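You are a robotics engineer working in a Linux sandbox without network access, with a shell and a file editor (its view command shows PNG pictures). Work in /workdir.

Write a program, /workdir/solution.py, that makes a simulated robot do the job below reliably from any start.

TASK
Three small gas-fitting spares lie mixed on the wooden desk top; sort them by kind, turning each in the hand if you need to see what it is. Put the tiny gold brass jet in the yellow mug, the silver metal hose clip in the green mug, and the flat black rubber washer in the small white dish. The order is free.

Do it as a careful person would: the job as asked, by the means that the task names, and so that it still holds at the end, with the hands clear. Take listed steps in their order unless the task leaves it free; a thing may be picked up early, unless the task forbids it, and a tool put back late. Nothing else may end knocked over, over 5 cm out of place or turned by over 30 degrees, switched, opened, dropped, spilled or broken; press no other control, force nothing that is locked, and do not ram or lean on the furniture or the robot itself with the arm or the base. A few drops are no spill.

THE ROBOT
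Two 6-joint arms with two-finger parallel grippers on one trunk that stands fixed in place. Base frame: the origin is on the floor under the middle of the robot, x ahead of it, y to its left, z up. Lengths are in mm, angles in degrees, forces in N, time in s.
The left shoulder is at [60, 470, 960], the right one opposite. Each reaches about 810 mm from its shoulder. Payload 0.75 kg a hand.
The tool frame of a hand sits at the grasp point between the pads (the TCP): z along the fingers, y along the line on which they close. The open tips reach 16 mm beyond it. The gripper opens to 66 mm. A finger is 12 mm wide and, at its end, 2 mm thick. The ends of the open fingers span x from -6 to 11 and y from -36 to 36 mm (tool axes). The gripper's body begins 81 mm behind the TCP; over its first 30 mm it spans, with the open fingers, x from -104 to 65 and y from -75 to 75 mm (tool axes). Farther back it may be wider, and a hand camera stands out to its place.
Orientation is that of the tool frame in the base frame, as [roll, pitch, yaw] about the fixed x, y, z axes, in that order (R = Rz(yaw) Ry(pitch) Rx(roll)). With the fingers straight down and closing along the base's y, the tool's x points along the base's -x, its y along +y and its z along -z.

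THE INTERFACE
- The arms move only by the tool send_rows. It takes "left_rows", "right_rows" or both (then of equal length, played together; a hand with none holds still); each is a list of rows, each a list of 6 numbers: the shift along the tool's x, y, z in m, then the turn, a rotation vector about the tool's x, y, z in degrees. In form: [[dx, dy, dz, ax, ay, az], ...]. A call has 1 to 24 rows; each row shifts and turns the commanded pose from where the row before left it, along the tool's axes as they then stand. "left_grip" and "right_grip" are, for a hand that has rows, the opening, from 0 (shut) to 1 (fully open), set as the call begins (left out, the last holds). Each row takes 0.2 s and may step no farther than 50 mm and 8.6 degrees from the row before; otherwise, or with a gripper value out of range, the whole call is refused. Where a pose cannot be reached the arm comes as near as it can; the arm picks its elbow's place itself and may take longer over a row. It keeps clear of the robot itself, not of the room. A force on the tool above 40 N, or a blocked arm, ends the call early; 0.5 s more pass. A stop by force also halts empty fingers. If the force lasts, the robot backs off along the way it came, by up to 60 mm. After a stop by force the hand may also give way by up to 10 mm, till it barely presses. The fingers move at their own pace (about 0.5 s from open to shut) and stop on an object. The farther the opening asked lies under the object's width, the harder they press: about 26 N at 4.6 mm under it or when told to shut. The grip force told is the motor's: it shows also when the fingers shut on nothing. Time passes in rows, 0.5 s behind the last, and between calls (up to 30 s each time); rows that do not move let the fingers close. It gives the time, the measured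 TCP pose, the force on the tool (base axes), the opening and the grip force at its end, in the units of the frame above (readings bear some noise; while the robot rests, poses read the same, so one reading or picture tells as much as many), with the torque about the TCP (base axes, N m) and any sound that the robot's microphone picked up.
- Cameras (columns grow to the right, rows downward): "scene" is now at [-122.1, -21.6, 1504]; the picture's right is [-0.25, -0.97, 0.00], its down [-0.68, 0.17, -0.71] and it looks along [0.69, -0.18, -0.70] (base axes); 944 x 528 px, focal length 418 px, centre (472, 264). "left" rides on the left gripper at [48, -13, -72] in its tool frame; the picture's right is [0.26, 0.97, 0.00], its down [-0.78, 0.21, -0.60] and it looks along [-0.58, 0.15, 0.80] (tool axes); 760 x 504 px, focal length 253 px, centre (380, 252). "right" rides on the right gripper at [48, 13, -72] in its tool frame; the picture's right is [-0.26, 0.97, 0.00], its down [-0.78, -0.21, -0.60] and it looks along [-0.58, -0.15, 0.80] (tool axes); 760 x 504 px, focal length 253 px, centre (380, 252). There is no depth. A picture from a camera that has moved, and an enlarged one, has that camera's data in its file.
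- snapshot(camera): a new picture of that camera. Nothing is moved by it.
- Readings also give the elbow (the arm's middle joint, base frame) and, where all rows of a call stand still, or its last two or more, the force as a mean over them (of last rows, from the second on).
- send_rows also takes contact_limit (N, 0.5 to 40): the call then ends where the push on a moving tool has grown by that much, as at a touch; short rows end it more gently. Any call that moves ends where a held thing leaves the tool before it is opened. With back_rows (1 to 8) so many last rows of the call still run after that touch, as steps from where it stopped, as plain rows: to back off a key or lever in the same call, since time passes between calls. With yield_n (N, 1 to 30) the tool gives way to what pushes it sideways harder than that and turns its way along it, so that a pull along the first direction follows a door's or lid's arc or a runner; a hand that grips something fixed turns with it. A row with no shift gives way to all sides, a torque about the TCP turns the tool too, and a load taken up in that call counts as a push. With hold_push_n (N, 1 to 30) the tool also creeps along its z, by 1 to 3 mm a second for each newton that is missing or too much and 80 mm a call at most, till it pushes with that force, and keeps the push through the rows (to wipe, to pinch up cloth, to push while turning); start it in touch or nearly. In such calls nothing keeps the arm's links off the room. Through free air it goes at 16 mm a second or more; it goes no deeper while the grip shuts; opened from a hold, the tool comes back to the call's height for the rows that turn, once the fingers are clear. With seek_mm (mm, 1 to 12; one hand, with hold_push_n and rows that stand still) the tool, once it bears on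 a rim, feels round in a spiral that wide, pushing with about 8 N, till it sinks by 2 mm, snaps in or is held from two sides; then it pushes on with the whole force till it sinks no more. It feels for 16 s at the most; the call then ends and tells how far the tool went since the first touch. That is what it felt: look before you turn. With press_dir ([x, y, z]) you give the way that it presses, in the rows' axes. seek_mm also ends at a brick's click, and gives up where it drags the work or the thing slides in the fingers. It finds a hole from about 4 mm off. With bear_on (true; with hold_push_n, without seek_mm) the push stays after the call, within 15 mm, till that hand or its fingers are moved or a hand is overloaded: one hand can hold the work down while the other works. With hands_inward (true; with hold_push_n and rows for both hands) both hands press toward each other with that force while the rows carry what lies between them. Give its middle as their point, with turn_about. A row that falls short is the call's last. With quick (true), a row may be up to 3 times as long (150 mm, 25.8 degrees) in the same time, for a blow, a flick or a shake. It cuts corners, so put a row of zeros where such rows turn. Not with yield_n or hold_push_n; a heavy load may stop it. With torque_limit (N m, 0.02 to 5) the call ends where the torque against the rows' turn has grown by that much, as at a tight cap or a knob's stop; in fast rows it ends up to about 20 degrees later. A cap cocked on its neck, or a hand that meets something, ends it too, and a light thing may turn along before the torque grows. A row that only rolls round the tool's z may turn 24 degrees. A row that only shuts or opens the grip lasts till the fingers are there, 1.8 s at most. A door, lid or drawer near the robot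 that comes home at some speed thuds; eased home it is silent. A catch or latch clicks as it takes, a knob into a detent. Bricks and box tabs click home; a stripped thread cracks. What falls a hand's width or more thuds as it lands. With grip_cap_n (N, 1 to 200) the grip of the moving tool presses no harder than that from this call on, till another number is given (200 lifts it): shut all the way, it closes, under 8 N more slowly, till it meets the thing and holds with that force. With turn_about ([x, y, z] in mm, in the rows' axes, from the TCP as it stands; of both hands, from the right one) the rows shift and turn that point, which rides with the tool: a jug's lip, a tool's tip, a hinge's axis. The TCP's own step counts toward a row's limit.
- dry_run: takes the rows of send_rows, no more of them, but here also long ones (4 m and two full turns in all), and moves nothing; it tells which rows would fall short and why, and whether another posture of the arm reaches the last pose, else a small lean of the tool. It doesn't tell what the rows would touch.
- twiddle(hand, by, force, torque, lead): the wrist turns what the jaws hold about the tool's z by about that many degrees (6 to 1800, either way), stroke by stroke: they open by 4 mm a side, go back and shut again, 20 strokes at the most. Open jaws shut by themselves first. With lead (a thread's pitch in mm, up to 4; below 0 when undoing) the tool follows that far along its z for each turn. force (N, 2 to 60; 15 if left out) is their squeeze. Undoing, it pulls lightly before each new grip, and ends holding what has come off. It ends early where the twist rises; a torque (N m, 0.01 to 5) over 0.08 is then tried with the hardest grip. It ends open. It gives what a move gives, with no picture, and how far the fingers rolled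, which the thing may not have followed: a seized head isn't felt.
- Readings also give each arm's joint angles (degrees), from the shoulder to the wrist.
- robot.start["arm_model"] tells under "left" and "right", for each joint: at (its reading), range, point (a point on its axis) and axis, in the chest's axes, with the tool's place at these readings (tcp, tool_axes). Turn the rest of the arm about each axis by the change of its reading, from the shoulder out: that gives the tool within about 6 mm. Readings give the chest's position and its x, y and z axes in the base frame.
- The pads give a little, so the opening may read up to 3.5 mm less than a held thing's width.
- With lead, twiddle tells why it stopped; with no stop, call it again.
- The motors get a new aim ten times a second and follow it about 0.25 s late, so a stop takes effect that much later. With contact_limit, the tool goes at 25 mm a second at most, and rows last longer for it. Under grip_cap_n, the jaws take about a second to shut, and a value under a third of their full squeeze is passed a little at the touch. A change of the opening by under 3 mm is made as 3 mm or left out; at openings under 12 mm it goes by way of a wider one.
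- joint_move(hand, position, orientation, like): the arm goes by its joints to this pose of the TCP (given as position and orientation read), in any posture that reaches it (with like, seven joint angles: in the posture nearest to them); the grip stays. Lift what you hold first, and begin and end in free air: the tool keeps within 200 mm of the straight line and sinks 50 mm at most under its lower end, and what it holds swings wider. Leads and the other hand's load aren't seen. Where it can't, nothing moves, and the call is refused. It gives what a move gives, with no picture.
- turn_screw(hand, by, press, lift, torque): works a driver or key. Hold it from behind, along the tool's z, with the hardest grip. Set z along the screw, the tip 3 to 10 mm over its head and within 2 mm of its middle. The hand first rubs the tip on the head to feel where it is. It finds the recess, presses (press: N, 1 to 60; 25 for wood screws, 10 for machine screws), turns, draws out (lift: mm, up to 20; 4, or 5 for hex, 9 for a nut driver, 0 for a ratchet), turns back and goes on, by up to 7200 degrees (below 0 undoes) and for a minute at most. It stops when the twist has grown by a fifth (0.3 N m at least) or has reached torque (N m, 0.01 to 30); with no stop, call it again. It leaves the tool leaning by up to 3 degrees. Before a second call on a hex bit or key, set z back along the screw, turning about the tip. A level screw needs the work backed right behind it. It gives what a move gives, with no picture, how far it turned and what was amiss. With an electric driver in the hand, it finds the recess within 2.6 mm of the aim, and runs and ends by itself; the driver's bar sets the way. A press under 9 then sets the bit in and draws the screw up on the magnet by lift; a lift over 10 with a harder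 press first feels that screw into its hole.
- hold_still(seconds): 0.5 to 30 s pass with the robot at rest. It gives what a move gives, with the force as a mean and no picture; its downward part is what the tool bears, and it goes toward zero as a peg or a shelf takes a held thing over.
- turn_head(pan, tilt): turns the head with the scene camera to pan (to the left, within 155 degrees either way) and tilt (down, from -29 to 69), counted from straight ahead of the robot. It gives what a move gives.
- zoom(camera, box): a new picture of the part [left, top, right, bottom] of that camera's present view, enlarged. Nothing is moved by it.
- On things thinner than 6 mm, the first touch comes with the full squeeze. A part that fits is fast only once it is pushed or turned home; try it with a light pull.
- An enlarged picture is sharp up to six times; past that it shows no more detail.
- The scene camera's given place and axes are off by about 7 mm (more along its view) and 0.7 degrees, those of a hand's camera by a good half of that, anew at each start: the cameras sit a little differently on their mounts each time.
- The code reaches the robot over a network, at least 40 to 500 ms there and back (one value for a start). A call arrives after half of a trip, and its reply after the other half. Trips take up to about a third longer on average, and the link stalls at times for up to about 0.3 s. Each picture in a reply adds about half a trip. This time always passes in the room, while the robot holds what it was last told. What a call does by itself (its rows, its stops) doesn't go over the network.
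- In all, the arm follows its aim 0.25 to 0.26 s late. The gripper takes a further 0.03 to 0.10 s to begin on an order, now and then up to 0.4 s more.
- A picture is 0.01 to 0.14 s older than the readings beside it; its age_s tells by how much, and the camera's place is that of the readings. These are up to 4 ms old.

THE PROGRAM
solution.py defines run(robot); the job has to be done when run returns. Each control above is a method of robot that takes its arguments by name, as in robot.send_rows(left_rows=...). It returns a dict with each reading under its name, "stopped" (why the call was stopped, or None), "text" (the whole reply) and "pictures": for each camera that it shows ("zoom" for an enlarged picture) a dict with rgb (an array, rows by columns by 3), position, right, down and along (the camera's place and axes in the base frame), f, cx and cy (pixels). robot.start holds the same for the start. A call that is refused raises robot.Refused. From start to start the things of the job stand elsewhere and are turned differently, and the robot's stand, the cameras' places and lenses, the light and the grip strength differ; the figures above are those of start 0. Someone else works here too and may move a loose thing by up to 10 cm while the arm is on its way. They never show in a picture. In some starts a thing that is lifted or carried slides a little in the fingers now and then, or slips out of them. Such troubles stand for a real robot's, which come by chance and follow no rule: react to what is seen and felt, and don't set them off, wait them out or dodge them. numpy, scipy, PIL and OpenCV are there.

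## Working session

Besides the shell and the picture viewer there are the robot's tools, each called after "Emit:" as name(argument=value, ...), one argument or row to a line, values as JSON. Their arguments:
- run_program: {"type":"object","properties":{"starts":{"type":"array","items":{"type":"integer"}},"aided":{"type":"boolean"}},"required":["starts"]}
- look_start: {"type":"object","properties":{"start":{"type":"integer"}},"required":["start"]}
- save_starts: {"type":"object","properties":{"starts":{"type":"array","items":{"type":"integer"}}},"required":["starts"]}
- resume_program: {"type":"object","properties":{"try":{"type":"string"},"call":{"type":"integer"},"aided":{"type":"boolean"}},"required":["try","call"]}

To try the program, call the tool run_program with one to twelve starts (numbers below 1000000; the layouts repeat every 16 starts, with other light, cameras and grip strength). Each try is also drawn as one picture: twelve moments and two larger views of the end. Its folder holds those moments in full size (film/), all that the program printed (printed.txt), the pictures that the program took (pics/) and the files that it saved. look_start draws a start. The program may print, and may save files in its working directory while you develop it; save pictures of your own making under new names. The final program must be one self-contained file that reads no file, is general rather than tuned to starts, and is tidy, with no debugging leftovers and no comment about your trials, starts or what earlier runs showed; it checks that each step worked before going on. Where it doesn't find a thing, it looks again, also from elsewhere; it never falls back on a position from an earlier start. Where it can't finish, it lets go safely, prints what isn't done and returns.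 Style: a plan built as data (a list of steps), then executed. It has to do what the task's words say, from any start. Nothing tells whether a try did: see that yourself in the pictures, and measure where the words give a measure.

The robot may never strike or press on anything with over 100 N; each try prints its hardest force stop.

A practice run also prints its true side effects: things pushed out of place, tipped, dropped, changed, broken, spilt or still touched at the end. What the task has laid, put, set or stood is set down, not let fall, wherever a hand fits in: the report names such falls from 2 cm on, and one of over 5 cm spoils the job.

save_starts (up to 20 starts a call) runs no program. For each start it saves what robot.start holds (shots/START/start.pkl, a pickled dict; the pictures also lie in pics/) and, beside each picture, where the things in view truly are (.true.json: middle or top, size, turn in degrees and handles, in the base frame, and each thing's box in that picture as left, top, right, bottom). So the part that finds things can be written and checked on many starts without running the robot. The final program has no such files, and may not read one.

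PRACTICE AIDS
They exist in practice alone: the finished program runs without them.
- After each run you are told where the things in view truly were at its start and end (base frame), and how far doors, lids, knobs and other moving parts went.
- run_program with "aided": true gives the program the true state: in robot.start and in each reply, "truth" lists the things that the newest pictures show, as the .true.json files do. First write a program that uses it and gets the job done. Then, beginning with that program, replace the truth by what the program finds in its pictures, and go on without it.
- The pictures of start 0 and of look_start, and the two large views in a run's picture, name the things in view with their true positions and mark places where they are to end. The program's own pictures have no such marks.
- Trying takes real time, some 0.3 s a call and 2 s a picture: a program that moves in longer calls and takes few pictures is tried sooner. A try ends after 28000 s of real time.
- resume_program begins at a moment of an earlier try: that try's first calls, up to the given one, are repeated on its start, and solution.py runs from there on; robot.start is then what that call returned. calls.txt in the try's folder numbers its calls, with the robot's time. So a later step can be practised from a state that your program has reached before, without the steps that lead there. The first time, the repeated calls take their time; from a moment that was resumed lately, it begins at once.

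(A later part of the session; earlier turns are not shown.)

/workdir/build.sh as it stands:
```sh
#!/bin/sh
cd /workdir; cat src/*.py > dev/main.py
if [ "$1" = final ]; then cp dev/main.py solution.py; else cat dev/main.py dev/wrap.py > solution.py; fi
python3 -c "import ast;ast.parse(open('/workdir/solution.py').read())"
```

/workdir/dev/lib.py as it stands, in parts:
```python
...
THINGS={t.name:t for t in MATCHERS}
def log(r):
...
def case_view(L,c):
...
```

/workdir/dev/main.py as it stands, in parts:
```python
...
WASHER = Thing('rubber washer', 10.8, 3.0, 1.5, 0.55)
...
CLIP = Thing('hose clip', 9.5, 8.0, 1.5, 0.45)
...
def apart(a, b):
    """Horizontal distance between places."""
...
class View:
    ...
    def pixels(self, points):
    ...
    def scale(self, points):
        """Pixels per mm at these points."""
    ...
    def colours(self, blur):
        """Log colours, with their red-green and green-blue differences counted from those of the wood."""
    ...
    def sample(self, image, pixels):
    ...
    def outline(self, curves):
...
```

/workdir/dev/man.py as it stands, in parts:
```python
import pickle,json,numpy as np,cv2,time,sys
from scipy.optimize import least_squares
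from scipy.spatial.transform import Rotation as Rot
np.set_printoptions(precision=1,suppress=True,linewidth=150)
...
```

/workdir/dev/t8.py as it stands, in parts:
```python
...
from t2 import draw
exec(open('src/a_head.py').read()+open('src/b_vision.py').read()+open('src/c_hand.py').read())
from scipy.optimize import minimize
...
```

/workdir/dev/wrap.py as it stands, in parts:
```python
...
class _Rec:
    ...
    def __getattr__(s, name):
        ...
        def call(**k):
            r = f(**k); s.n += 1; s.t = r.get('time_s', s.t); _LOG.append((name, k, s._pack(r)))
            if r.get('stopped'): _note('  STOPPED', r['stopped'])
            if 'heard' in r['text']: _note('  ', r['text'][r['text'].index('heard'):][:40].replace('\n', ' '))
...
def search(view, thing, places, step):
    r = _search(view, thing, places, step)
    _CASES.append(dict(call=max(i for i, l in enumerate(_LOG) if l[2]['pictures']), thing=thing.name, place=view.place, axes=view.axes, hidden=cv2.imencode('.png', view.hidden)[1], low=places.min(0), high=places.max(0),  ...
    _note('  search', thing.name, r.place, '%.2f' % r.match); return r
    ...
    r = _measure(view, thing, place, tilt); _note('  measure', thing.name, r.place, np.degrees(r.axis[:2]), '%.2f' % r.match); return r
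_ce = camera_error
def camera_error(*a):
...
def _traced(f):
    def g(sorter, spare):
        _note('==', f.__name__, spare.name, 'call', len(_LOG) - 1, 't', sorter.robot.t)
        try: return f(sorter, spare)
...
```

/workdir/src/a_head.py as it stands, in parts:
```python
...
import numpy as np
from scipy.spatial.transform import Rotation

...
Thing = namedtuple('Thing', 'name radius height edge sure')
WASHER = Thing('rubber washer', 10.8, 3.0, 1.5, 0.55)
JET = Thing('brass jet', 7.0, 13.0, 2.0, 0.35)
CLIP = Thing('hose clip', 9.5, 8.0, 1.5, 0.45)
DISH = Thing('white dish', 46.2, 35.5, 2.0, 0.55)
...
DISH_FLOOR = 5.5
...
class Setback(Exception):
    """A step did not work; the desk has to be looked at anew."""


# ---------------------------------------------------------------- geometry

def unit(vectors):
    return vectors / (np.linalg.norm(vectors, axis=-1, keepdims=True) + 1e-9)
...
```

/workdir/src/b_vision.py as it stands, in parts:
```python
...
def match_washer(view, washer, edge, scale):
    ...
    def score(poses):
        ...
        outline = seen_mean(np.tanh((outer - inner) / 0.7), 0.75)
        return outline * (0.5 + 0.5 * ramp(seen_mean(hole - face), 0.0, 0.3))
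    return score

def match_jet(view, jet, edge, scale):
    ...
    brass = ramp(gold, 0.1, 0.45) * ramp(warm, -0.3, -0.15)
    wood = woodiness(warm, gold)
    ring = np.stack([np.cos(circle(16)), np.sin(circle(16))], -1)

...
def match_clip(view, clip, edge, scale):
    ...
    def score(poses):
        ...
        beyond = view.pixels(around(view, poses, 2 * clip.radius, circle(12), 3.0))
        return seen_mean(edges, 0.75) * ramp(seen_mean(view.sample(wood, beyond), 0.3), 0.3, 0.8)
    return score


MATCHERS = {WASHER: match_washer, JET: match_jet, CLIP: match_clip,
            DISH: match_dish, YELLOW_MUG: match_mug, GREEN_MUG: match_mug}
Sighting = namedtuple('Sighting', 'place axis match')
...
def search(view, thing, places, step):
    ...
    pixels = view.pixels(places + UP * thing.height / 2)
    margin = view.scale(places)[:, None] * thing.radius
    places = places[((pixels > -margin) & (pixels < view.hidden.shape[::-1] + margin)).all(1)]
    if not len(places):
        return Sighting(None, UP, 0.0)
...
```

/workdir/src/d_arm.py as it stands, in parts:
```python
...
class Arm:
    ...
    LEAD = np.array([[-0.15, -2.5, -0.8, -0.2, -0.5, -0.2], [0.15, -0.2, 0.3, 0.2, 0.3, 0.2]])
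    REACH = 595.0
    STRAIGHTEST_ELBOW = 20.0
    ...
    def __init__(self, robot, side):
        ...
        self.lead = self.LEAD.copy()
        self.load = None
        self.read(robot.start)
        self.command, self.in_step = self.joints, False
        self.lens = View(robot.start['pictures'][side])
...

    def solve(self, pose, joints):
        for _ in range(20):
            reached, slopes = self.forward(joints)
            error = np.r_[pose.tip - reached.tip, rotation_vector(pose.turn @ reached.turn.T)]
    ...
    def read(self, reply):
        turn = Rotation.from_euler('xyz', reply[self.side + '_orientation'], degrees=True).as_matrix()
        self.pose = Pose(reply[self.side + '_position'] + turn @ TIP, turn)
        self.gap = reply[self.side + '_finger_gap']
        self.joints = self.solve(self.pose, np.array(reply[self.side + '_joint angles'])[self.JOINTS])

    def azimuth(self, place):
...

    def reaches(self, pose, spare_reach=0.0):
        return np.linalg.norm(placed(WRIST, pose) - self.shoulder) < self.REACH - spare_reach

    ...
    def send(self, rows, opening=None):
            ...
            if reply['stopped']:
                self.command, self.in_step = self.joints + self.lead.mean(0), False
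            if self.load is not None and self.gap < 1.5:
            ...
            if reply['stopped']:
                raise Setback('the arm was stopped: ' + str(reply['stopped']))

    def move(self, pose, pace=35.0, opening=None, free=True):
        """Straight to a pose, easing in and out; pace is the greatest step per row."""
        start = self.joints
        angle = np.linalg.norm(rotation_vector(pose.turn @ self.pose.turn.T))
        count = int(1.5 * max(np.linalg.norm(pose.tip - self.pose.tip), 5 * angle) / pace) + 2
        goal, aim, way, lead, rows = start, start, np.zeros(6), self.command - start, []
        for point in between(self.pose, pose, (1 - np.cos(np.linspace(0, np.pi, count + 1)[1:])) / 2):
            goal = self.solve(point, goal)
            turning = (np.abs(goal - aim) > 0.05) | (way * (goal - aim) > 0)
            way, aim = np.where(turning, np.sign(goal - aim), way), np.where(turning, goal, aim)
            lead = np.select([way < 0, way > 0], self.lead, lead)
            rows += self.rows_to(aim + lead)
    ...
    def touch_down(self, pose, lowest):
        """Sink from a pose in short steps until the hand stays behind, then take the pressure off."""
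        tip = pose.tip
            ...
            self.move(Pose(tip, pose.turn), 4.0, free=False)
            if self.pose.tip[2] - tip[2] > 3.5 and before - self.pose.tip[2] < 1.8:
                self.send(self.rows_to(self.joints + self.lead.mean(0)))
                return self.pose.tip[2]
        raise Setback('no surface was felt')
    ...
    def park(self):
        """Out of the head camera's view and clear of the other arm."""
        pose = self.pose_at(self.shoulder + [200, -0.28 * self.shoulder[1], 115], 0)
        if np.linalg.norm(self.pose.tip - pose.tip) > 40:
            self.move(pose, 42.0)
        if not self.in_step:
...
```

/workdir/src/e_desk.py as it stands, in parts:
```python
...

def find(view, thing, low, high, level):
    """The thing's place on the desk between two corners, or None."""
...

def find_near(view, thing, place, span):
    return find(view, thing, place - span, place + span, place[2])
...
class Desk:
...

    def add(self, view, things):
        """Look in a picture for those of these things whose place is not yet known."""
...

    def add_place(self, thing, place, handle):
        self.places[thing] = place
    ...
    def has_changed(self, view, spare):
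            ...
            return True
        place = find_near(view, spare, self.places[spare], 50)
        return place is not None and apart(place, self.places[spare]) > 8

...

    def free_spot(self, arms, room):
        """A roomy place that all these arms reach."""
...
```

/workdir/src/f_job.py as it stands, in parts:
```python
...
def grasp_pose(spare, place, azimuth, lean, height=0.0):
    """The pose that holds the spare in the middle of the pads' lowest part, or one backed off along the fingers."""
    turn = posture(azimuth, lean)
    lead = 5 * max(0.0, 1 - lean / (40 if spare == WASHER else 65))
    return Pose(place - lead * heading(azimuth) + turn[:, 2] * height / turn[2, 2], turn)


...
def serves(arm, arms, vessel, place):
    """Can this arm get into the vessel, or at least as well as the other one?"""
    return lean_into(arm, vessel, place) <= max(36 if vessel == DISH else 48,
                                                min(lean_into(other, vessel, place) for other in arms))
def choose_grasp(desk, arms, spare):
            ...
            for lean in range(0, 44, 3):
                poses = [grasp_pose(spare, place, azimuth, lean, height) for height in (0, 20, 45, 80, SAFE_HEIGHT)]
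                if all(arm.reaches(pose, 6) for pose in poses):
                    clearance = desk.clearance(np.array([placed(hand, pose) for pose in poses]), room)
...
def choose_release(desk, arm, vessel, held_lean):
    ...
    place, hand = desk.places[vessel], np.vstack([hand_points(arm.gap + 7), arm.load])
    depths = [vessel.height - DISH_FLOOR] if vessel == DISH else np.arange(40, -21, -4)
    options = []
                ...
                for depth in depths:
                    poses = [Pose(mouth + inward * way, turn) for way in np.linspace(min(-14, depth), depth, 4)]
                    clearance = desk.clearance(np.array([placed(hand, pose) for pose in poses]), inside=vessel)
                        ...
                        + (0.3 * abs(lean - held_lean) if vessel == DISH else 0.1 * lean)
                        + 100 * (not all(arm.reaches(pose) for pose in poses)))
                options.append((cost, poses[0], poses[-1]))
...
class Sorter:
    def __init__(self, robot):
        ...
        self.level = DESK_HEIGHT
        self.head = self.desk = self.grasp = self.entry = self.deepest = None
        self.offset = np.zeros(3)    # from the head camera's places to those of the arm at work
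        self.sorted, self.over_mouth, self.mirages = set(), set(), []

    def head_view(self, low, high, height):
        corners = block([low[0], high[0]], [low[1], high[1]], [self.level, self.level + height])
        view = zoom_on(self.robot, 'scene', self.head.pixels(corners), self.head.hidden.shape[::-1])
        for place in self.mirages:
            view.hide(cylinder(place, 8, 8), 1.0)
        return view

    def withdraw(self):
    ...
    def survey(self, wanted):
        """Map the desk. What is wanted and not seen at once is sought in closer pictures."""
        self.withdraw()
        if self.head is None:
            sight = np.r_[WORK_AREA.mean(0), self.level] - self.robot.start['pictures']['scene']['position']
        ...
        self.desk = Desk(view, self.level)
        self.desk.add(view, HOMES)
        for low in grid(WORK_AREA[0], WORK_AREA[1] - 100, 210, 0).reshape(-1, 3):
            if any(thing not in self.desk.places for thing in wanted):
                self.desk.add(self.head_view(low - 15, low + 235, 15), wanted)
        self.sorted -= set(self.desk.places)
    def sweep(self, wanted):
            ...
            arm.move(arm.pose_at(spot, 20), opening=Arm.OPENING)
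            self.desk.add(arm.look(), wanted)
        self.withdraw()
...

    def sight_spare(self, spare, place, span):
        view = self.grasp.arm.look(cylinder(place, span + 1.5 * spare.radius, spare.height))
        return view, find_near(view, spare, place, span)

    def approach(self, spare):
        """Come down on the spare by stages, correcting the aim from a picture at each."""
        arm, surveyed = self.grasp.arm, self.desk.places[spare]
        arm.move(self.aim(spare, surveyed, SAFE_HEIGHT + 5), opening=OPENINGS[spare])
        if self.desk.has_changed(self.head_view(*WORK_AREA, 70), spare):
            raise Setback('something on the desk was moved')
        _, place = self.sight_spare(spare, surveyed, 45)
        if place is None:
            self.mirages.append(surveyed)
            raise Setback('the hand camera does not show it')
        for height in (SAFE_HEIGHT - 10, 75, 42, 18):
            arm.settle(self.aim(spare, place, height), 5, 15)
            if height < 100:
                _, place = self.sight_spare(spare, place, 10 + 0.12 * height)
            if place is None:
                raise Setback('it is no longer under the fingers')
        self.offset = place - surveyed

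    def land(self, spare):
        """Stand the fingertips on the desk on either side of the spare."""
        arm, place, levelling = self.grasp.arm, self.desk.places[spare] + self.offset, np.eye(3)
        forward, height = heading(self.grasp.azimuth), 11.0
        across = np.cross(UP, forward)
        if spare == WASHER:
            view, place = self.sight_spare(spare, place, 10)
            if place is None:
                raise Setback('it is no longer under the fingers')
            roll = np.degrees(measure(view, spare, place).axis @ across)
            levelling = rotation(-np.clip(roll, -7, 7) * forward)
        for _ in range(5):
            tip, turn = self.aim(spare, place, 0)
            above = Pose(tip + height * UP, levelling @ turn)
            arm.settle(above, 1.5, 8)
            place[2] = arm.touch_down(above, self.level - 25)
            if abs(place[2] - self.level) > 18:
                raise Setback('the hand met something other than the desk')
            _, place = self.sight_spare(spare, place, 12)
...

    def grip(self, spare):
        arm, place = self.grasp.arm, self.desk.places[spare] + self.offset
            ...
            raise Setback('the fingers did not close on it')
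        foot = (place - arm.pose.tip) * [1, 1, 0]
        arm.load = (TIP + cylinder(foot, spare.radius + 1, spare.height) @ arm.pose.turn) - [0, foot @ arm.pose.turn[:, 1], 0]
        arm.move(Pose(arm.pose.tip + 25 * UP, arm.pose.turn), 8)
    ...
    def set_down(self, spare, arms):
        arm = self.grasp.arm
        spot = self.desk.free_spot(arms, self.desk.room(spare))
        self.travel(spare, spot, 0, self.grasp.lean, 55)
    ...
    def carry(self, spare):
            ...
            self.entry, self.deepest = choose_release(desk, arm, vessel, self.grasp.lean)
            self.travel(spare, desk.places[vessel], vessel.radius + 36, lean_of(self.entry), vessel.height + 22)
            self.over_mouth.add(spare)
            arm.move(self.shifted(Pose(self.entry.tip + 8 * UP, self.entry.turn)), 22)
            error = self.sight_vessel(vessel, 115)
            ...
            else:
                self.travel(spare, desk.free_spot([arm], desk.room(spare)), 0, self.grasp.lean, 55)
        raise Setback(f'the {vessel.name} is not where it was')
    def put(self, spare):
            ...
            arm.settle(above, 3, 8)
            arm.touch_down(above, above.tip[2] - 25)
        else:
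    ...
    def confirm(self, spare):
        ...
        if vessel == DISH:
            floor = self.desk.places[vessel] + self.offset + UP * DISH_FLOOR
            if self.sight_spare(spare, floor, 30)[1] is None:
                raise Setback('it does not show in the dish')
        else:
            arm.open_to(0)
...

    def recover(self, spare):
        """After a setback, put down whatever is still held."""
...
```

View /tmp/m.png

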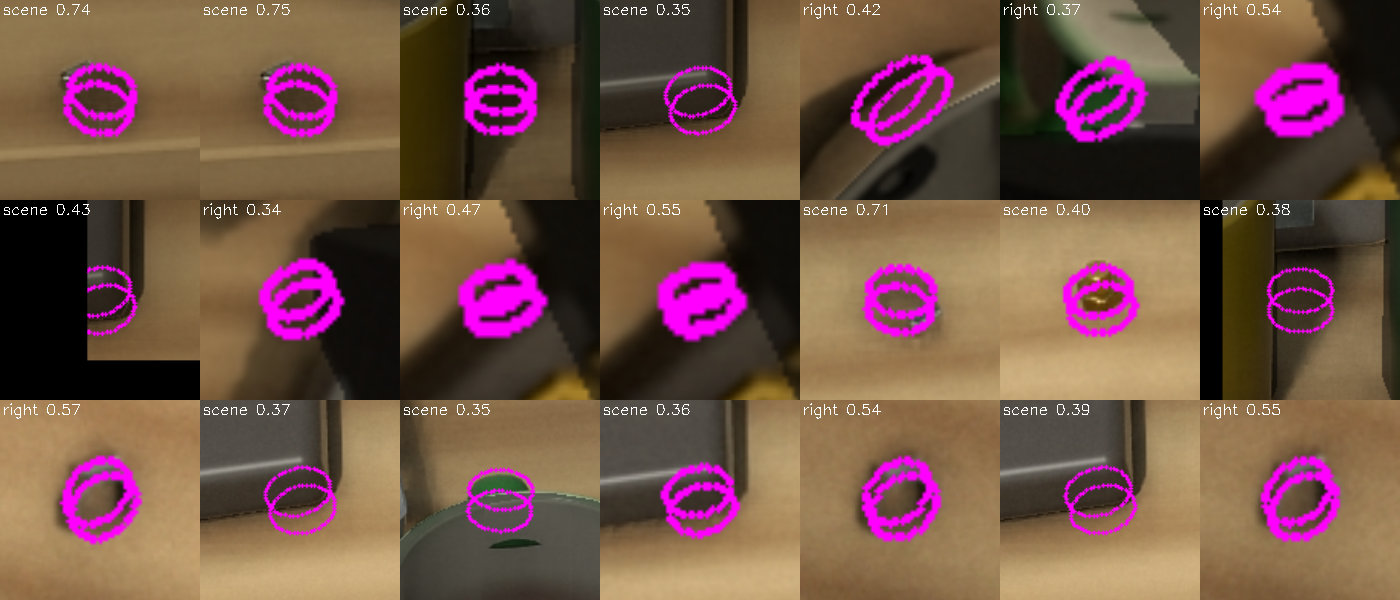

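```bash
cd /workdir/dev && cat > t14.py <<'E'
from lib import *
def feats(v,th,place):
    pose=np.r_[place,0,0][None];scale=float(v.scale(place))
    light,warm,gold=v.colours(0.35*1.5*scale);red=light[...,0].copy()
    rr=8.0 if th==WASHER else 7.5
    face=v.sample(red,v.pixels(around(v,pose,rr,circle(12),th.height)))
    bey=v.sample(red,v.pixels(around(v,pose,1.6*th.radius,circle(12),0.)))
    dark=np.nanmean(bey)-np.nanmean(face)
    light, warm, gold = v.colours(0.25 * scale)
    down, right = np.gradient(light * scale, axis=(0, 1))
    tensor = np.dstack([part.sum(-1) for part in (right ** 2 - down ** 2, 2 * right * down, right ** 2 + down ** 2)])
    tensor = cv2.GaussianBlur(tensor, (0, 0), max(0.4 * 1.5 * scale, 0.4))
    grain = tensor[..., :2] / (tensor[..., 2:] + 0.07 ** 2)
    px,o=v.outline(around(v,pose,CLIP.radius,circle(24),CLIP.height));x,y=o[...,0],o[...,1]
    a=(v.sample(grain,px)*np.stack([x*x-y*y,2*x*y],-1)).sum(-1)[0]
    g=np.nanmean(v.sample(grain,px)[0],0)
    q=np.nanmean(np.roll(a,3).reshape(4,6),1)
    b=v.pixels(around(v,pose,2*CLIP.radius,circle(16),3.))
    busy=np.nanmean(np.linalg.norm(v.sample(grain,b),axis=-1))
    return 'sc %.1f dark %.2f quad %s uni %.2f busy %.2f wood %.2f'%(scale,dark,np.array2string(q,precision=2),np.linalg.norm(g),busy,np.nanmean(v.sample(woodiness(warm,gold),b)))
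import warnings;warnings.simplefilter('ignore')
for r in ['008_start2','009_start2','009_start9']:
    L=log(r);seen=set()
    T={t['name']:t['centre'] for t in L['log'][0][2]['truth']}
    for c in L['cases']:
        if c['found'] is None or c['thing'] not in('hose clip','rubber washer') or c['match']<(0.33 if c['thing']=='hose clip' else 0.45): continue
        n,k,rep=L['log'][c['call']]
        key=(c['thing'],k['camera']=='scene',tuple((c['found'][:2]//60).astype(int).tolist()),round(c['match']*5), int(c['place'][2]//60))
        if key in seen: continue
        seen.add(key)
        v=case_view(L,c)
        lab='CLIP' if apart(c['found'],T['hose clip'])<25 else 'WASH' if apart(c['found'],T['gas washer'])<30 else '-'
        print(c['thing'][-4:],lab,k['camera'][0],'%.2f'%c['match'],feats(v,THINGS[c['thing']],c['found']))
E
python3 t14.py | sort
```

```text
clip - r 0.34 sc 0.9 dark 0.40 quad [0.44 0.56 0.34  nan] uni 0.12 busy 0.39 wood 1.00
clip - r 0.37 sc 0.9 dark 0.55 quad [0.39 0.57  nan 0.55] uni 0.27 busy 0.55 wood 0.62
clip - r 0.42 sc 1.1 dark -0.11 quad [ 0.75 -0.05   nan  0.25] uni 0.62 busy 0.42 wood 1.00
clip - r 0.47 sc 0.6 dark 0.60 quad [0.49 0.17 0.6   nan] uni 0.61 busy 0.55 wood 0.94
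clip - r 0.54 sc 0.6 dark 0.58 quad [0.41 0.39 0.62 0.84] uni 0.59 busy 0.54 wood 0.93
clip - s 0.35 sc 2.1 dark 0.18 quad [ nan 0.89 0.85 0.82] uni 0.44 busy 0.17 wood 1.00
clip - s 0.35 sc 2.1 dark 0.44 quad [ 0.57  0.39  0.58 -0.13] uni 0.17 busy 0.43 wood 0.73
clip - s 0.36 sc 1.1 dark 0.45 quad [0.42 0.4  0.53  nan] uni 0.35 busy 0.63 wood 1.00
clip - s 0.37 sc 2.2 dark 0.50 quad [ 0.75  0.51  0.39 -0.01] uni 0.41 busy 0.52 wood 0.81
clip - s 0.38 sc 2.3 dark 0.37 quad [0.38 0.5  0.58  nan] uni 0.23 busy 0.46 wood 1.00
clip - s 0.40 sc 1.2 dark 0.30 quad [0.82 0.65 0.36 0.1 ] uni 0.06 busy 0.22 wood 1.00
clip CLIP r 0.54 sc 1.1 dark 0.48 quad [0.57 0.41 0.89 0.91] uni 0.20 busy 0.13 wood 1.00
clip CLIP r 0.57 sc 1.1 dark 0.51 quad [0.67 0.46 0.89 0.91] uni 0.22 busy 0.11 wood 1.00
clip CLIP s 0.71 sc 1.2 dark 0.31 quad [0.29 0.81 0.79 0.89] uni 0.07 busy 0.15 wood 1.00
clip CLIP s 0.74 sc 1.2 dark 0.44 quad [0.73 0.61 0.92 0.63] uni 0.15 busy 0.37 wood 1.00
clip CLIP s 0.74 sc 1.2 dark 0.44 quad [0.73 0.61 0.92 0.63] uni 0.15 busy 0.37 wood 1.00
sher - l 0.95 sc 5.0 dark 1.37 quad [0.33 0.57 0.21 0.6 ] uni 0.09 busy 0.31 wood 0.00
sher - r 0.49 sc 1.3 dark 0.68 quad [0.72 0.06 0.13 0.08] uni 0.46 busy 0.43 wood 0.00
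sher - r 0.55 sc 1.3 dark 0.79 quad [ 0.67 -0.03  0.21  0.11] uni 0.64 busy 0.37 wood 0.01
sher - r 0.85 sc 1.2 dark 1.16 quad [ 0.1  -0.09  0.03 -0.29] uni 0.11 busy 0.29 wood 0.88
sher - s 0.45 sc 1.1 dark 0.06 quad [ 0.65 -0.26  0.55 -0.  ] uni 0.40 busy 0.49 wood 0.00
sher - s 0.95 sc 1.2 dark 1.36 quad [0.68 0.49 0.71 0.48] uni 0.10 busy 0.32 wood 1.00
sher CLIP r 0.47 sc 1.1 dark 0.64 quad [0.4  0.07 0.45 0.68] uni 0.27 busy 0.11 wood 1.00
sher CLIP r 0.69 sc 2.8 dark 0.69 quad [0.76 0.87 0.58 0.64] uni 0.07 busy 0.13 wood 1.00
sher CLIP r 0.72 sc 2.7 dark 0.78 quad [0.61 0.79 0.65 0.42] uni 0.21 busy 0.24 wood 1.00
sher WASH l 0.64 sc 9.9 dark 0.26 quad [0.96 0.76 0.82 0.85] uni 0.10 busy 0.36 wood 1.00
sher WASH l 0.90 sc 9.1 dark 1.01 quad [0.45 0.46 0.32 0.55] uni 0.02 busy 0.31 wood 1.00
sher WASH l 0.94 sc 2.5 dark 1.33 quad [0.03 0.73 0.92 0.76] uni 0.08 busy 0.10 wood 1.00
sher WASH l 0.94 sc 2.6 dark 1.36 quad [0.1  0.63 0.94 0.58] uni 0.05 busy 0.13 wood 1.00
sher WASH l 0.94 sc 2.8 dark 1.36 quad [0.07 0.68 0.81 0.64] uni 0.02 busy 0.12 wood 1.00
sher WASH l 0.94 sc 4.2 dark 1.32 quad [0.04 0.74 0.89 0.67] uni 0.03 busy 0.20 wood 1.00
sher WASH l 0.94 sc 7.3 dark 1.38 quad [0.63 0.58 0.85 0.49] uni 0.20 busy 0.34 wood 1.00
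sher WASH l 0.95 sc 4.2 dark 1.43 quad [0.22 0.65 0.94 0.57] uni 0.12 busy 0.09 wood 1.00
sher WASH s 0.96 sc 1.2 dark 1.38 quad [0.64 0.43 0.59 0.47] uni 0.08 busy 0.18 wood 1.00
sher WASH s 0.96 sc 1.2 dark 1.38 quad [0.64 0.43 0.59 0.47] uni 0.08 busy 0.18 wood 1.00
sher WASH s 0.96 sc 1.2 dark 1.40 quad [0.67 0.36 0.56 0.37] uni 0.09 busy 0.15 wood 1.00
```

```bash
cd /workdir && cp -r src src_v1 && python3 - <<'E'
import re
def sub(f,a,b,n=1):
    s=open(f).read(); assert s.count(a)>=1,(f,a); open(f,'w').write(s.replace(a,b) if n==0 else s.replace(a,b,n))
A,B,D,Ee,F=('src/a_head.py','src/b_vision.py','src/d_arm.py','src/e_desk.py','src/f_job.py')
sub(A,"from scipy.spatial","from scipy.optimize import least_squares\nfrom scipy.spatial")
sub(A,"3.0, 1.5, 0.55)","3.0, 1.5, 0.6)");sub(A,"13.0, 2.0, 0.35)","13.0, 2.0, 0.45)");sub(A,"8.0, 1.5, 0.45)","8.0, 1.5, 0.35)")
sub(A,'''looked at anew."""
''','''looked at anew."""


class Stop(Setback):
    """The robot ended a move early."""
''')
sub(B,'''        return outline * (0.5 + 0.5 * ramp(seen_mean(hole - face), 0.0, 0.3))
''','''        black = ramp(seen_mean(outer, 0.01) - seen_mean(face, 0.01), 0.5, 0.95)
        return outline * black * (0.5 + 0.5 * ramp(seen_mean(hole - face), 0.0, 0.3))
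''')
sub(B,'''    wood = woodiness(warm, gold)
    down, right''','''    wood, red = woodiness(warm, gold), light[..., 0].copy()
    down, right''')
sub(B,'''0.07 ** 2)
''','''0.07 ** 2)
    busy = np.linalg.norm(grain, axis=-1)
''')
sub(B,'''        return seen_mean(edges, 0.75) * ramp(seen_mean(view.sample(wood, beyond), 0.3), 0.3, 0.8)
''','''        within = view.pixels(around(view, poses, 7.5, circle(12), clip.height))
        shade = seen_mean(view.sample(red, beyond), 0.01) - seen_mean(view.sample(red, within), 0.01)
        return (seen_mean(edges, 0.85) * ramp(seen_mean(view.sample(wood, beyond), 0.3), 0.3, 0.8)
                * ramp(seen_mean(view.sample(busy, beyond), 0.01), 0.7, 0.35) * ramp(shade, 1.15, 0.85))
''')
sub(B,'''    margin = view.scale(places)[:, None] * thing.radius
    places = places[((pixels > -margin) & (pixels < view.hidden.shape[::-1] + margin)).all(1)]
''','''    size = view.scale(places)[:, None] * thing.radius
    places = places[((pixels > -size) & (pixels < view.hidden.shape[::-1] + size) & (size > 5)).all(1)]
''')
# ---- arm
sub(D,"REACH = 595.0","REACH = 574.0    # of the wrist; farther out, the joints' friction reads as a large force")
sub(D,'''        self.load = None
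        self.read(robot.start)''','''        self.load = None
        self.twist, self.sightlines = np.eye(3), []    # the twist turns the hand as it is read into the true one
        self.read(robot.start)''')
sub(D,'''        self.pose = Pose(reply[self.side + '_position'] + turn @ TIP, turn)
        self.gap = reply[self.side + '_finger_gap']
        self.joints = self.solve(self.pose, np.array(reply[self.side + '_joint angles'])[self.JOINTS])
''','''        self.pose = Pose(reply[self.side + '_position'] + turn @ TIP, self.twist @ turn)
        self.gap = reply[self.side + '_finger_gap']
        self.joints = self.solve(self.pose, np.array(reply[self.side + '_joint angles'])[self.JOINTS])

    def untwisted(self, pose):
        return Pose(pose.tip, self.twist.T @ pose.turn)

    def set_twist(self, twist):
        self.pose, self.twist = Pose(self.pose.tip, twist @ self.untwisted(self.pose).turn), twist

    def triangulate(self, point, level):
        """Add a sighting of a fixed point. The hand's true turn is the one at which all sightlines meet."""
        eye = self.lens.place + self.lens_error - TIP
        ray = unit((point - self.pose.tip) @ self.pose.turn - eye)
        self.sightlines.append((*self.untwisted(self.pose), ray))

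        def misses(guess):
            sights = [(guess[3:] - tip) @ rotation(guess[:3]) @ turn - eye for tip, turn, _ in self.sightlines]
            angles = np.cross(unit(np.array(sights)), [line[2] for line in self.sightlines])
            return np.r_[angles.ravel() / 0.004, guess[:3] / 3, (guess[5] - level) / 4]

        best = least_squares(misses, np.r_[0, 0, 0, point]).x
        self.set_twist(rotation(best[:3]))
        return best[3:]
''')
sub(D,'''    def solve(self, pose, joints):
''','''    def solve(self, pose, joints):
        pose = self.untwisted(pose)
''')
sub(D,"np.linalg.norm(placed(WRIST, pose) - self.shoulder)","np.linalg.norm(placed(WRIST, self.untwisted(pose)) - self.shoulder)")
sub(D,"self.command, self.in_step = self.joints + self.lead.mean(0), False","self.command, self.in_step = self.joints, False")
sub(D,"raise Setback('the arm was stopped: ' + str(reply['stopped']))","raise Stop('the arm was stopped')")
sub(D,'''    def move(self, pose, pace=35.0, opening=None, free=True):
        """Straight''','''    def move(self, pose, pace=35.0, opening=None, free=True):
        """As glide; a stop in free air comes from friction, which a slower try lessens."""
        for pace in (pace, pace / 2) if free else ():
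            try:
                return self.glide(pose, pace, opening, True)
            except Stop:
                continue
        return self.glide(pose, pace / 2 if free else pace, opening, False)

    def glide(self, pose, pace, opening, free):
        """Straight''')
sub(D,'''until the hand stays behind, then take the pressure off."""''','''until the hand stays behind; it is left pressing lightly."""''')
sub(D,'''            if self.pose.tip[2] - tip[2] > 3.5 and before - self.pose.tip[2] < 1.8:
                self.send(self.rows_to(self.joints + self.lead.mean(0)))
''','''            if self.pose.tip[2] - tip[2] > 6 and before - self.pose.tip[2] < 1.2:
''')
sub(D,'''        pose = self.pose_at(self.shoulder + [200''','''        self.set_twist(np.eye(3))
        self.sightlines = []
        pose = self.pose_at(self.shoulder + [200''')
sub(D,"self.move(pose, 42.0)","self.move(pose, 36.0)")
# ---- desk
s=open(Ee).read()
a=s.index('def find(');b=s.index('def find_near')
s=s[:a]+'''def find(view, thing, low, high, level, avoid=()):
    """The thing's place on the desk between two corners, or None."""
    step = 5.0 if thing in VESSELS else thing.edge
    places = grid(low, high, step, level).reshape(-1, 3)
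    for place in avoid:
        places = places[apart(places, place) > 12]
    sighting = search(view, thing, places, step)
    return sighting.place if sighting.match >= thing.sure else None


'''+s[b:]
a=s.index('    def add(self');b=s.index('    def add_place')
s=s[:a]+'''    def mask(self, view, margin):
        """Hide the vessels and their handles."""
        for vessel in set(VESSELS) & set(self.places):
            place = self.places[vessel]
            foot = cylinder(place, 28 if vessel == DISH else MUG_PROFILE[1, 1], 0)
            view.hide(np.vstack([foot, cylinder(place + UP * vessel.height, vessel.radius, 0)]), margin)
        for mug, way in self.handles.items():
            view.hide(self.places[mug] + np.vstack([way * HANDLE[:, 1:] + UP * HANDLE[:, :1], UP * 50]), margin + 7)

    def add(self, view, things, doubts=(), margin=1.5):
        """Look in a picture for those of these things whose place is not yet known.

        Doubts are places at which a closer look did not show a thing; two of them rule a place out.
        """
        for thing in [thing for thing in MATCHERS if thing in things and thing not in self.places]:
            failed = np.reshape([place for spare, place in doubts if spare == thing], (-1, 3))
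            avoid = [place for place in failed if (apart(failed, place) < 10).sum() > 1]
            if thing in HOMES:
                self.mask(view, margin)
            place = find(view, thing, *WORK_AREA, self.level, avoid + list(self.places.values()))
            if place is not None:
                self.add_place(thing, place, handle_direction(view, thing, place) if thing in MUGS else None)

'''+s[b:]
a=s.index('    def free_spot')
s=s[:a]+'''    def free_spot(self, arms, near, room):
        """A roomy place that all these arms reach."""
        spots = self.cells[::3, ::3].reshape(-1, 3)
        stretch = np.max([apart(spots, arm.shoulder) for arm in arms], 0)
        crowding = sum(np.maximum(130 - apart(spots, self.places[vessel]), 0) for vessel in VESSELS if vessel in self.places)
        cost = np.maximum(stretch, 560) + 0.15 * apart(spots, near) + 8 * np.maximum(40 - room(spots), 0) + crowding
        return spots[np.argmin(cost)]


'''
s=s.replace('''        place = find_near(view, spare, self.places[spare], 50)
''','''        self.mask(view, 1.5)
        place = find_near(view, spare, self.places[spare], 50)
''')
open(Ee,'w').write(s)
sub(B,'''MATCHERS = {WASHER: match_washer, JET: match_jet, CLIP: match_clip,
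            DISH: match_dish, YELLOW_MUG: match_mug, GREEN_MUG: match_mug}''','''MATCHERS = {DISH: match_dish, YELLOW_MUG: match_mug, GREEN_MUG: match_mug,
            WASHER: match_washer, JET: match_jet, CLIP: match_clip}''')
# ---- job
sub(F,'''or one backed off along the fingers."""
    turn = posture(azimuth, lean)
    lead = 5 * max(0.0, 1 - lean / (40 if spare == WASHER else 65))
    return Pose(place - lead * heading(azimuth) + turn[:, 2] * height / turn[2, 2], turn)
''','''or one on the way down to it."""
    short = 5 * max(0.0, 1 - lean / (40 if spare == WASHER else 65)) + np.tan(np.radians(lean)) * max(height - 60, 0)
    return Pose(place - short * heading(azimuth) + UP * height, posture(azimuth, lean))
''')
sub(F,"max(36 if vessel == DISH else 48,","max(40 if vessel == DISH else 52,")
sub(F,"for height in (0, 20, 45, 80, SAFE_HEIGHT)]","for height in (0, 30, 60, 90, SAFE_HEIGHT)]")
sub(F,"arm.reaches(pose, 6)","arm.reaches(pose)")
sub(D,"def reaches(self, pose, spare_reach=0.0):","def reaches(self, pose):");sub(D," < self.REACH - spare_reach"," < self.REACH")
sub(F,"np.linspace(min(-14, depth), depth, 4)","np.linspace(min(above, depth), depth, 4)")
sub(F,"    depths = [vessel.height - DISH_FLOOR] if vessel == DISH else np.arange(40, -21, -4)","    above, depths = (-8, [vessel.height - DISH_FLOOR]) if vessel == DISH else (-14, np.arange(40, -21, -4))")
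sub(F,"self.head = self.desk = self.grasp = self.entry","self.head = self.desk = self.grasp = self.held = self.entry")
sub(F,"self.over_mouth, self.mirages =","self.over_mouth, self.doubts =")
sub(F,'''        view = zoom_on(self.robot, 'scene', self.head.pixels(corners), self.head.hidden.shape[::-1])
        for place in self.mirages:
            view.hide(cylinder(place, 8, 8), 1.0)
        return view
''','''        return zoom_on(self.robot, 'scene', self.head.pixels(corners), self.head.hidden.shape[::-1])
''')
sub(F,"self.desk.add(view, HOMES)","self.desk.add(view, HOMES, self.doubts)")
sub(F,"low + 235, 15), wanted)","low + 235, 15), wanted, self.doubts)")
sub(F,"self.desk.add(arm.look(), wanted)","self.desk.add(arm.look(), wanted, self.doubts, margin=20)")
s=open(F).read()
a=s.index('    def sight_spare');b=s.index('    def grip(')
s=s[:a]+'''    def sight_spare(self, spare, place, span):
        view = self.grasp.arm.look(cylinder(place, span + 1.5 * spare.radius, spare.height))
        place = find_near(view, spare, place, span)
        if place is None:
            raise Setback('the hand camera does not show it')
        return place

    def approach(self, spare):
        """Come down on the spare by stages, correcting the aim and the hand's slant from a picture at each."""
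        arm, surveyed = self.grasp.arm, self.desk.places[spare]
        arm.move(self.aim(spare, surveyed, SAFE_HEIGHT + 5), opening=OPENINGS[spare])
        if self.desk.has_changed(self.head_view(*WORK_AREA, 70), spare):
            raise Setback('something on the desk was moved')
        self.doubts.append((spare, surveyed))
        place, middle = self.sight_spare(spare, surveyed, 45), UP * spare.height / 2
        for height in (SAFE_HEIGHT - 12, 62, 38, 18):
            arm.settle(self.aim(spare, place, height), 5, 15)
            place = self.sight_spare(spare, place, 10 + 0.1 * height)
            place = arm.triangulate(place + middle, self.level + middle[2]) - middle
        self.doubts.pop()
        self.offset = place - surveyed

    def land(self, spare):
        """Stand the fingertips on the desk on either side of the spare."""
        arm, place = self.grasp.arm, self.desk.places[spare] + self.offset
        for height in (10, 5, 5, 5, 5):
            above = self.aim(spare, place, height)
            arm.settle(above, 1.5, 8)
            place[2] = arm.touch_down(above, self.level - 30)
            if abs(place[2] - self.level) > 20:
                raise Setback('the hand met something other than the desk')
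            place = self.sight_spare(spare, place, 12)
            forward, across = (self.aim(spare, place, 0).tip - arm.pose.tip) @ rotation([0, 0, self.grasp.azimuth])[:, :2]
            if abs(forward) < 1.8 and abs(across) < 3.5:
                self.offset = place - self.desk.places[spare]
                return
            arm.move(Pose(arm.pose.tip + 6 * UP, above.turn), 5, free=False)
        raise Setback('the fingers could not be set round it')

'''+s[b:]
s=s.replace("        foot = (place - arm.pose.tip) * [1, 1, 0]\n","        self.held, foot = spare, (place - arm.pose.tip) * [1, 1, 0]\n")
s=s.replace("self.desk.free_spot(arms, self.desk.room(spare))","self.desk.free_spot(arms, arm.pose.tip, self.desk.room(spare))")
s=s.replace("desk.free_spot([arm], desk.room(spare))","desk.free_spot([arm], arm.pose.tip, desk.room(spare))")
s=s.replace("arm.touch_down(above, self.level - 25)","arm.touch_down(above, self.level - 30)")
s=s.replace("lean_of(self.entry), vessel.height + 22)","lean_of(self.entry), height)").replace("            self.travel(spare, desk.places[vessel], vessel.radius","            height = self.entry.tip[2] - self.level + 7\n            self.travel(spare, desk.places[vessel], vessel.radius").replace("self.entry.tip + 8 * UP","self.entry.tip + 7 * UP")
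s=s.replace("above.tip[2] - 25)","above.tip[2] - 30)")
s=s.replace('''            floor = self.desk.places[vessel] + self.offset + UP * DISH_FLOOR
            if self.sight_spare(spare, floor, 30)[1] is None:
                raise Setback('it does not show in the dish')
''','''            self.sight_spare(spare, self.desk.places[vessel] + self.offset + UP * DISH_FLOOR, 30)
''')
a=s.index('    def recover')
s=s[:a]+'''    def free_hands(self, _):
        """Put down whatever is still held after a setback."""
        for arm in self.arms:
            if arm.load is not None:
                self.set_down(self.held, [arm])
        self.withdraw()

    def inspect(self, _):
        """With the hands clear, no spare that counts as sorted may show on the desk."""
        self.free_hands(None)
        self.survey([])


Step = namedtuple('Step', 'action spare')
ACTIONS = (Sorter.free_hands, Sorter.locate, Sorter.approach, Sorter.land, Sorter.grip,
           Sorter.carry, Sorter.put, Sorter.confirm)
PLAN = [Step(action, spare) for spare in HOMES for action in ACTIONS] + [Step(Sorter.inspect, None)]


def execute(sorter, plan):
    """One pass through the plan; tells whether all went well. A setback puts off the rest of that spare's steps."""
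    waiting = set()
    for action, spare in plan:
        if spare in sorter.sorted or spare in waiting:
            continue
        try:
            action(sorter, spare)
        except (Setback, sorter.robot.Refused) as trouble:
            print(f'{spare.name if spare else "last look"}: {trouble}')
            waiting.add(spare)
    return not waiting and len(sorter.sorted) == len(HOMES)


def run(robot):
    sorter = Sorter(robot)
    for _ in range(ATTEMPTS):
        if execute(sorter, PLAN):
            break
    for spare, vessel in HOMES.items():
        print(f'{"Done" if spare in sorter.sorted else "NOT DONE"}: {spare.name} into the {vessel.name}')
'''
s=s.replace('''closer pictures."""
        self.withdraw()
''','''closer pictures."""
''')
open(F,'w').write(s)
W='dev/wrap.py'
sub(W,"f.__name__, spare.name,","f.__name__, spare.name if spare else '- -',")
sub(W,"_ce = camera_error",'''_tri = Arm.triangulate
def _t(s, point, level):
    r = _tri(s, point, level); _note('  twist', rotation_vector(s.twist), 'point', r); return r
Arm.triangulate = _t
_td = Arm.touch_down
def _t2(s, pose, lowest):
    r = _td(s, pose, lowest); _note('  TOUCH %.1f' % r); return r
Arm.touch_down = _t2
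_ce = camera_error''')
sub(W,"_note('  STOPPED', r['stopped'])","_note('  STOPPED', r['stopped'][:70])")
E
./build.sh; cat dev/t9.py
```

```text
import sys,pickle,time; sys.path.insert(0,'dev')
from orth import load, mont
from t1 import truth
exec(open('solution.py').read())
class R: start=pickle.load(open('shots/11/start.pkl','rb'))
arms=[Arm(R,s) for s in ('left','right')]
for a in arms: print(a.joints,a.forward(a.joints)[0].tip-a.pose.tip,a.lens.place)
for f in ('runs/006_start1/log.pkl','runs/006_start11/log.pkl'):
    D=load(f);v=View(D['scenezoom']['pic']);t=time.time();d=Desk(v,800);d.add(v,HOMES);print(time.time()-t)
    for sp in HOMES:
        t=time.time();g=choose_grasp(d,arms,sp);a=g.arm;t1=time.time()
        a.load=TIP+cylinder(np.zeros(3),11,3)@posture(g.azimuth,g.lean);a.gap=OPENINGS[sp]-18
        choose_release(d,a,HOMES[sp],g.lean);_note(t1-t,time.time()-t1, d.way_to(a,d.places[sp],d.places[HOMES[sp]],75,d.room(sp)),d.free_spot(arms,d.room(sp)))
print('\n'.join(_NOTES))
```

```bash
cd /workdir && sed -i 's/d.free_spot(arms,d.room(sp))/d.free_spot(arms,d.places[sp],d.room(sp))/' dev/t9.py && python3 dev/t9.py; nproc
```

```text
[ 60.4  17.4  62.6   0.1 100.8  60.4] [-0.  0. -0.] [ 48.3 -13.  -72. ]
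[59.9 12.4 69.9  0.  98.4 59.7] [-0. -0.  0.] [ 47.8  13.9 -73. ]
2Traceback (most recent call last):
  File "/workdir/dev/t9.py", line 9, in <module>
    D=load(f);v=View(D['scenezoom']['pic']);t=time.time();d=Desk(v,800);d.add(v,HOMES);print(time.time()-t)
                                                            ~~~~^^^^^^^
  File "<string>", line 678, in __init__
  File "<string>", line 705, in add
  File "<string>", line 656, in find
  File "<string>", line 1128, in search
ValueError: max() iterable argument is empty
```

```bash
cd /workdir && sed -i "s/call=max(i for i, l in enumerate(_LOG) if l\[2\]\['pictures'\])/call=max([i for i, l in enumerate(_LOG) if l[2]['pictures']] + [0])/" dev/wrap.py && ./build.sh && python3 dev/t9.py
```

```text
[ 60.4  17.4  62.6   0.1 100.8  60.4] [-0.  0. -0.] [ 48.3 -13.  -72. ]
[59.9 12.4 69.9  0.  98.4 59.7] [-0. -0.  0.] [ 47.8  13.9 -73. ]
2.268294334411621
2.1813254356384277
  search white dish [545.3  79.4 800. ] 0.94
  search yellow mug [592.9 -40.3 800. ] 0.90
  search green mug [ 518.6 -157.1  800. ] 0.82
  search rubber washer [470.9 111.7 800. ] 0.95
  search brass jet [424.3 -89.  800. ] 0.72
  search hose clip [487.9 -69.3 800. ] 0.81
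  GRASP left swivel 0 lean 9 clear 17.1 handles [0, 174]
  RELEASE lean 18 entry [ 0.   0.  43.5] deep [0.  0.  5.5]
0.15393686294555664 0.08635473251342773 (array([474., 106., 800.]), array([475.1, 105.6, 800. ])) [420.  -2. 800.]
  GRASP right swivel -75 lean 9 clear 18.1 handles [0, 174]
  RELEASE lean 37 entry [-15.2 -12.3 109. ] deep [ 0.  0. 83.]
0.16681146621704102 0.7947525978088379 (array([474., -20., 800.]), array([519. , -27.7, 800. ])) [420.  -2. 800.]
  GRASP right swivel -60 lean 24 clear 12.6 handles [0, 174]
  RELEASE lean 5 entry [ -6.   -4.1 109. ] deep [-3.2 -2.2 71. ]
0.11041808128356934 0.5265185832977295 (array([474., -92., 800.]), array([476.2, -95.2, 800. ])) [420.  -2. 800.]
  search white dish [589.2  46.8 800. ] 0.94
  search yellow mug [640.2 -53.9 800. ] 0.92
  search green mug [ 630.5 -163.8  800. ] 0.88
  search rubber washer [501.4  95.5 800. ] 0.96
  search brass jet [ 560.2 -118.9  800. ] 0.74
  search hose clip [562.6 -42.4 800. ] 0.64
  GRASP left swivel 0 lean 9 clear 32.5 handles [0, 0]
  RELEASE lean 32 entry [-2.3  1.9 43.5] deep [-2.3  1.9  5.5]
0.11318349838256836 0.07861733436584473 (array([510.,  88., 800.]), array([522.7,  81.4, 800. ])) [465.  -2. 800.]
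  GRASP right swivel -30 lean 21 clear 16.3 handles [0, 0]
  RELEASE lean 46 entry [-16.7 -11.9 109. ] deep [ 1.9  1.3 87. ]
0.10291337966918945 0.8571395874023438 (array([ 564., -110.,  800.]), array([579.8, -98.4, 800. ])) [465.  -2. 800.]
  GRASP right swivel -15 lean 30 clear 16.4 handles [0, 0]
  RELEASE lean 27 entry [-11.6  -6.2 109. ] deep [ 1.9  1.  79. ]
0.07872819900512695 0.6145219802856445 (array([564., -56., 800.]), array([ 591.1, -100. ,  800. ])) [465.  -2. 800.]
```

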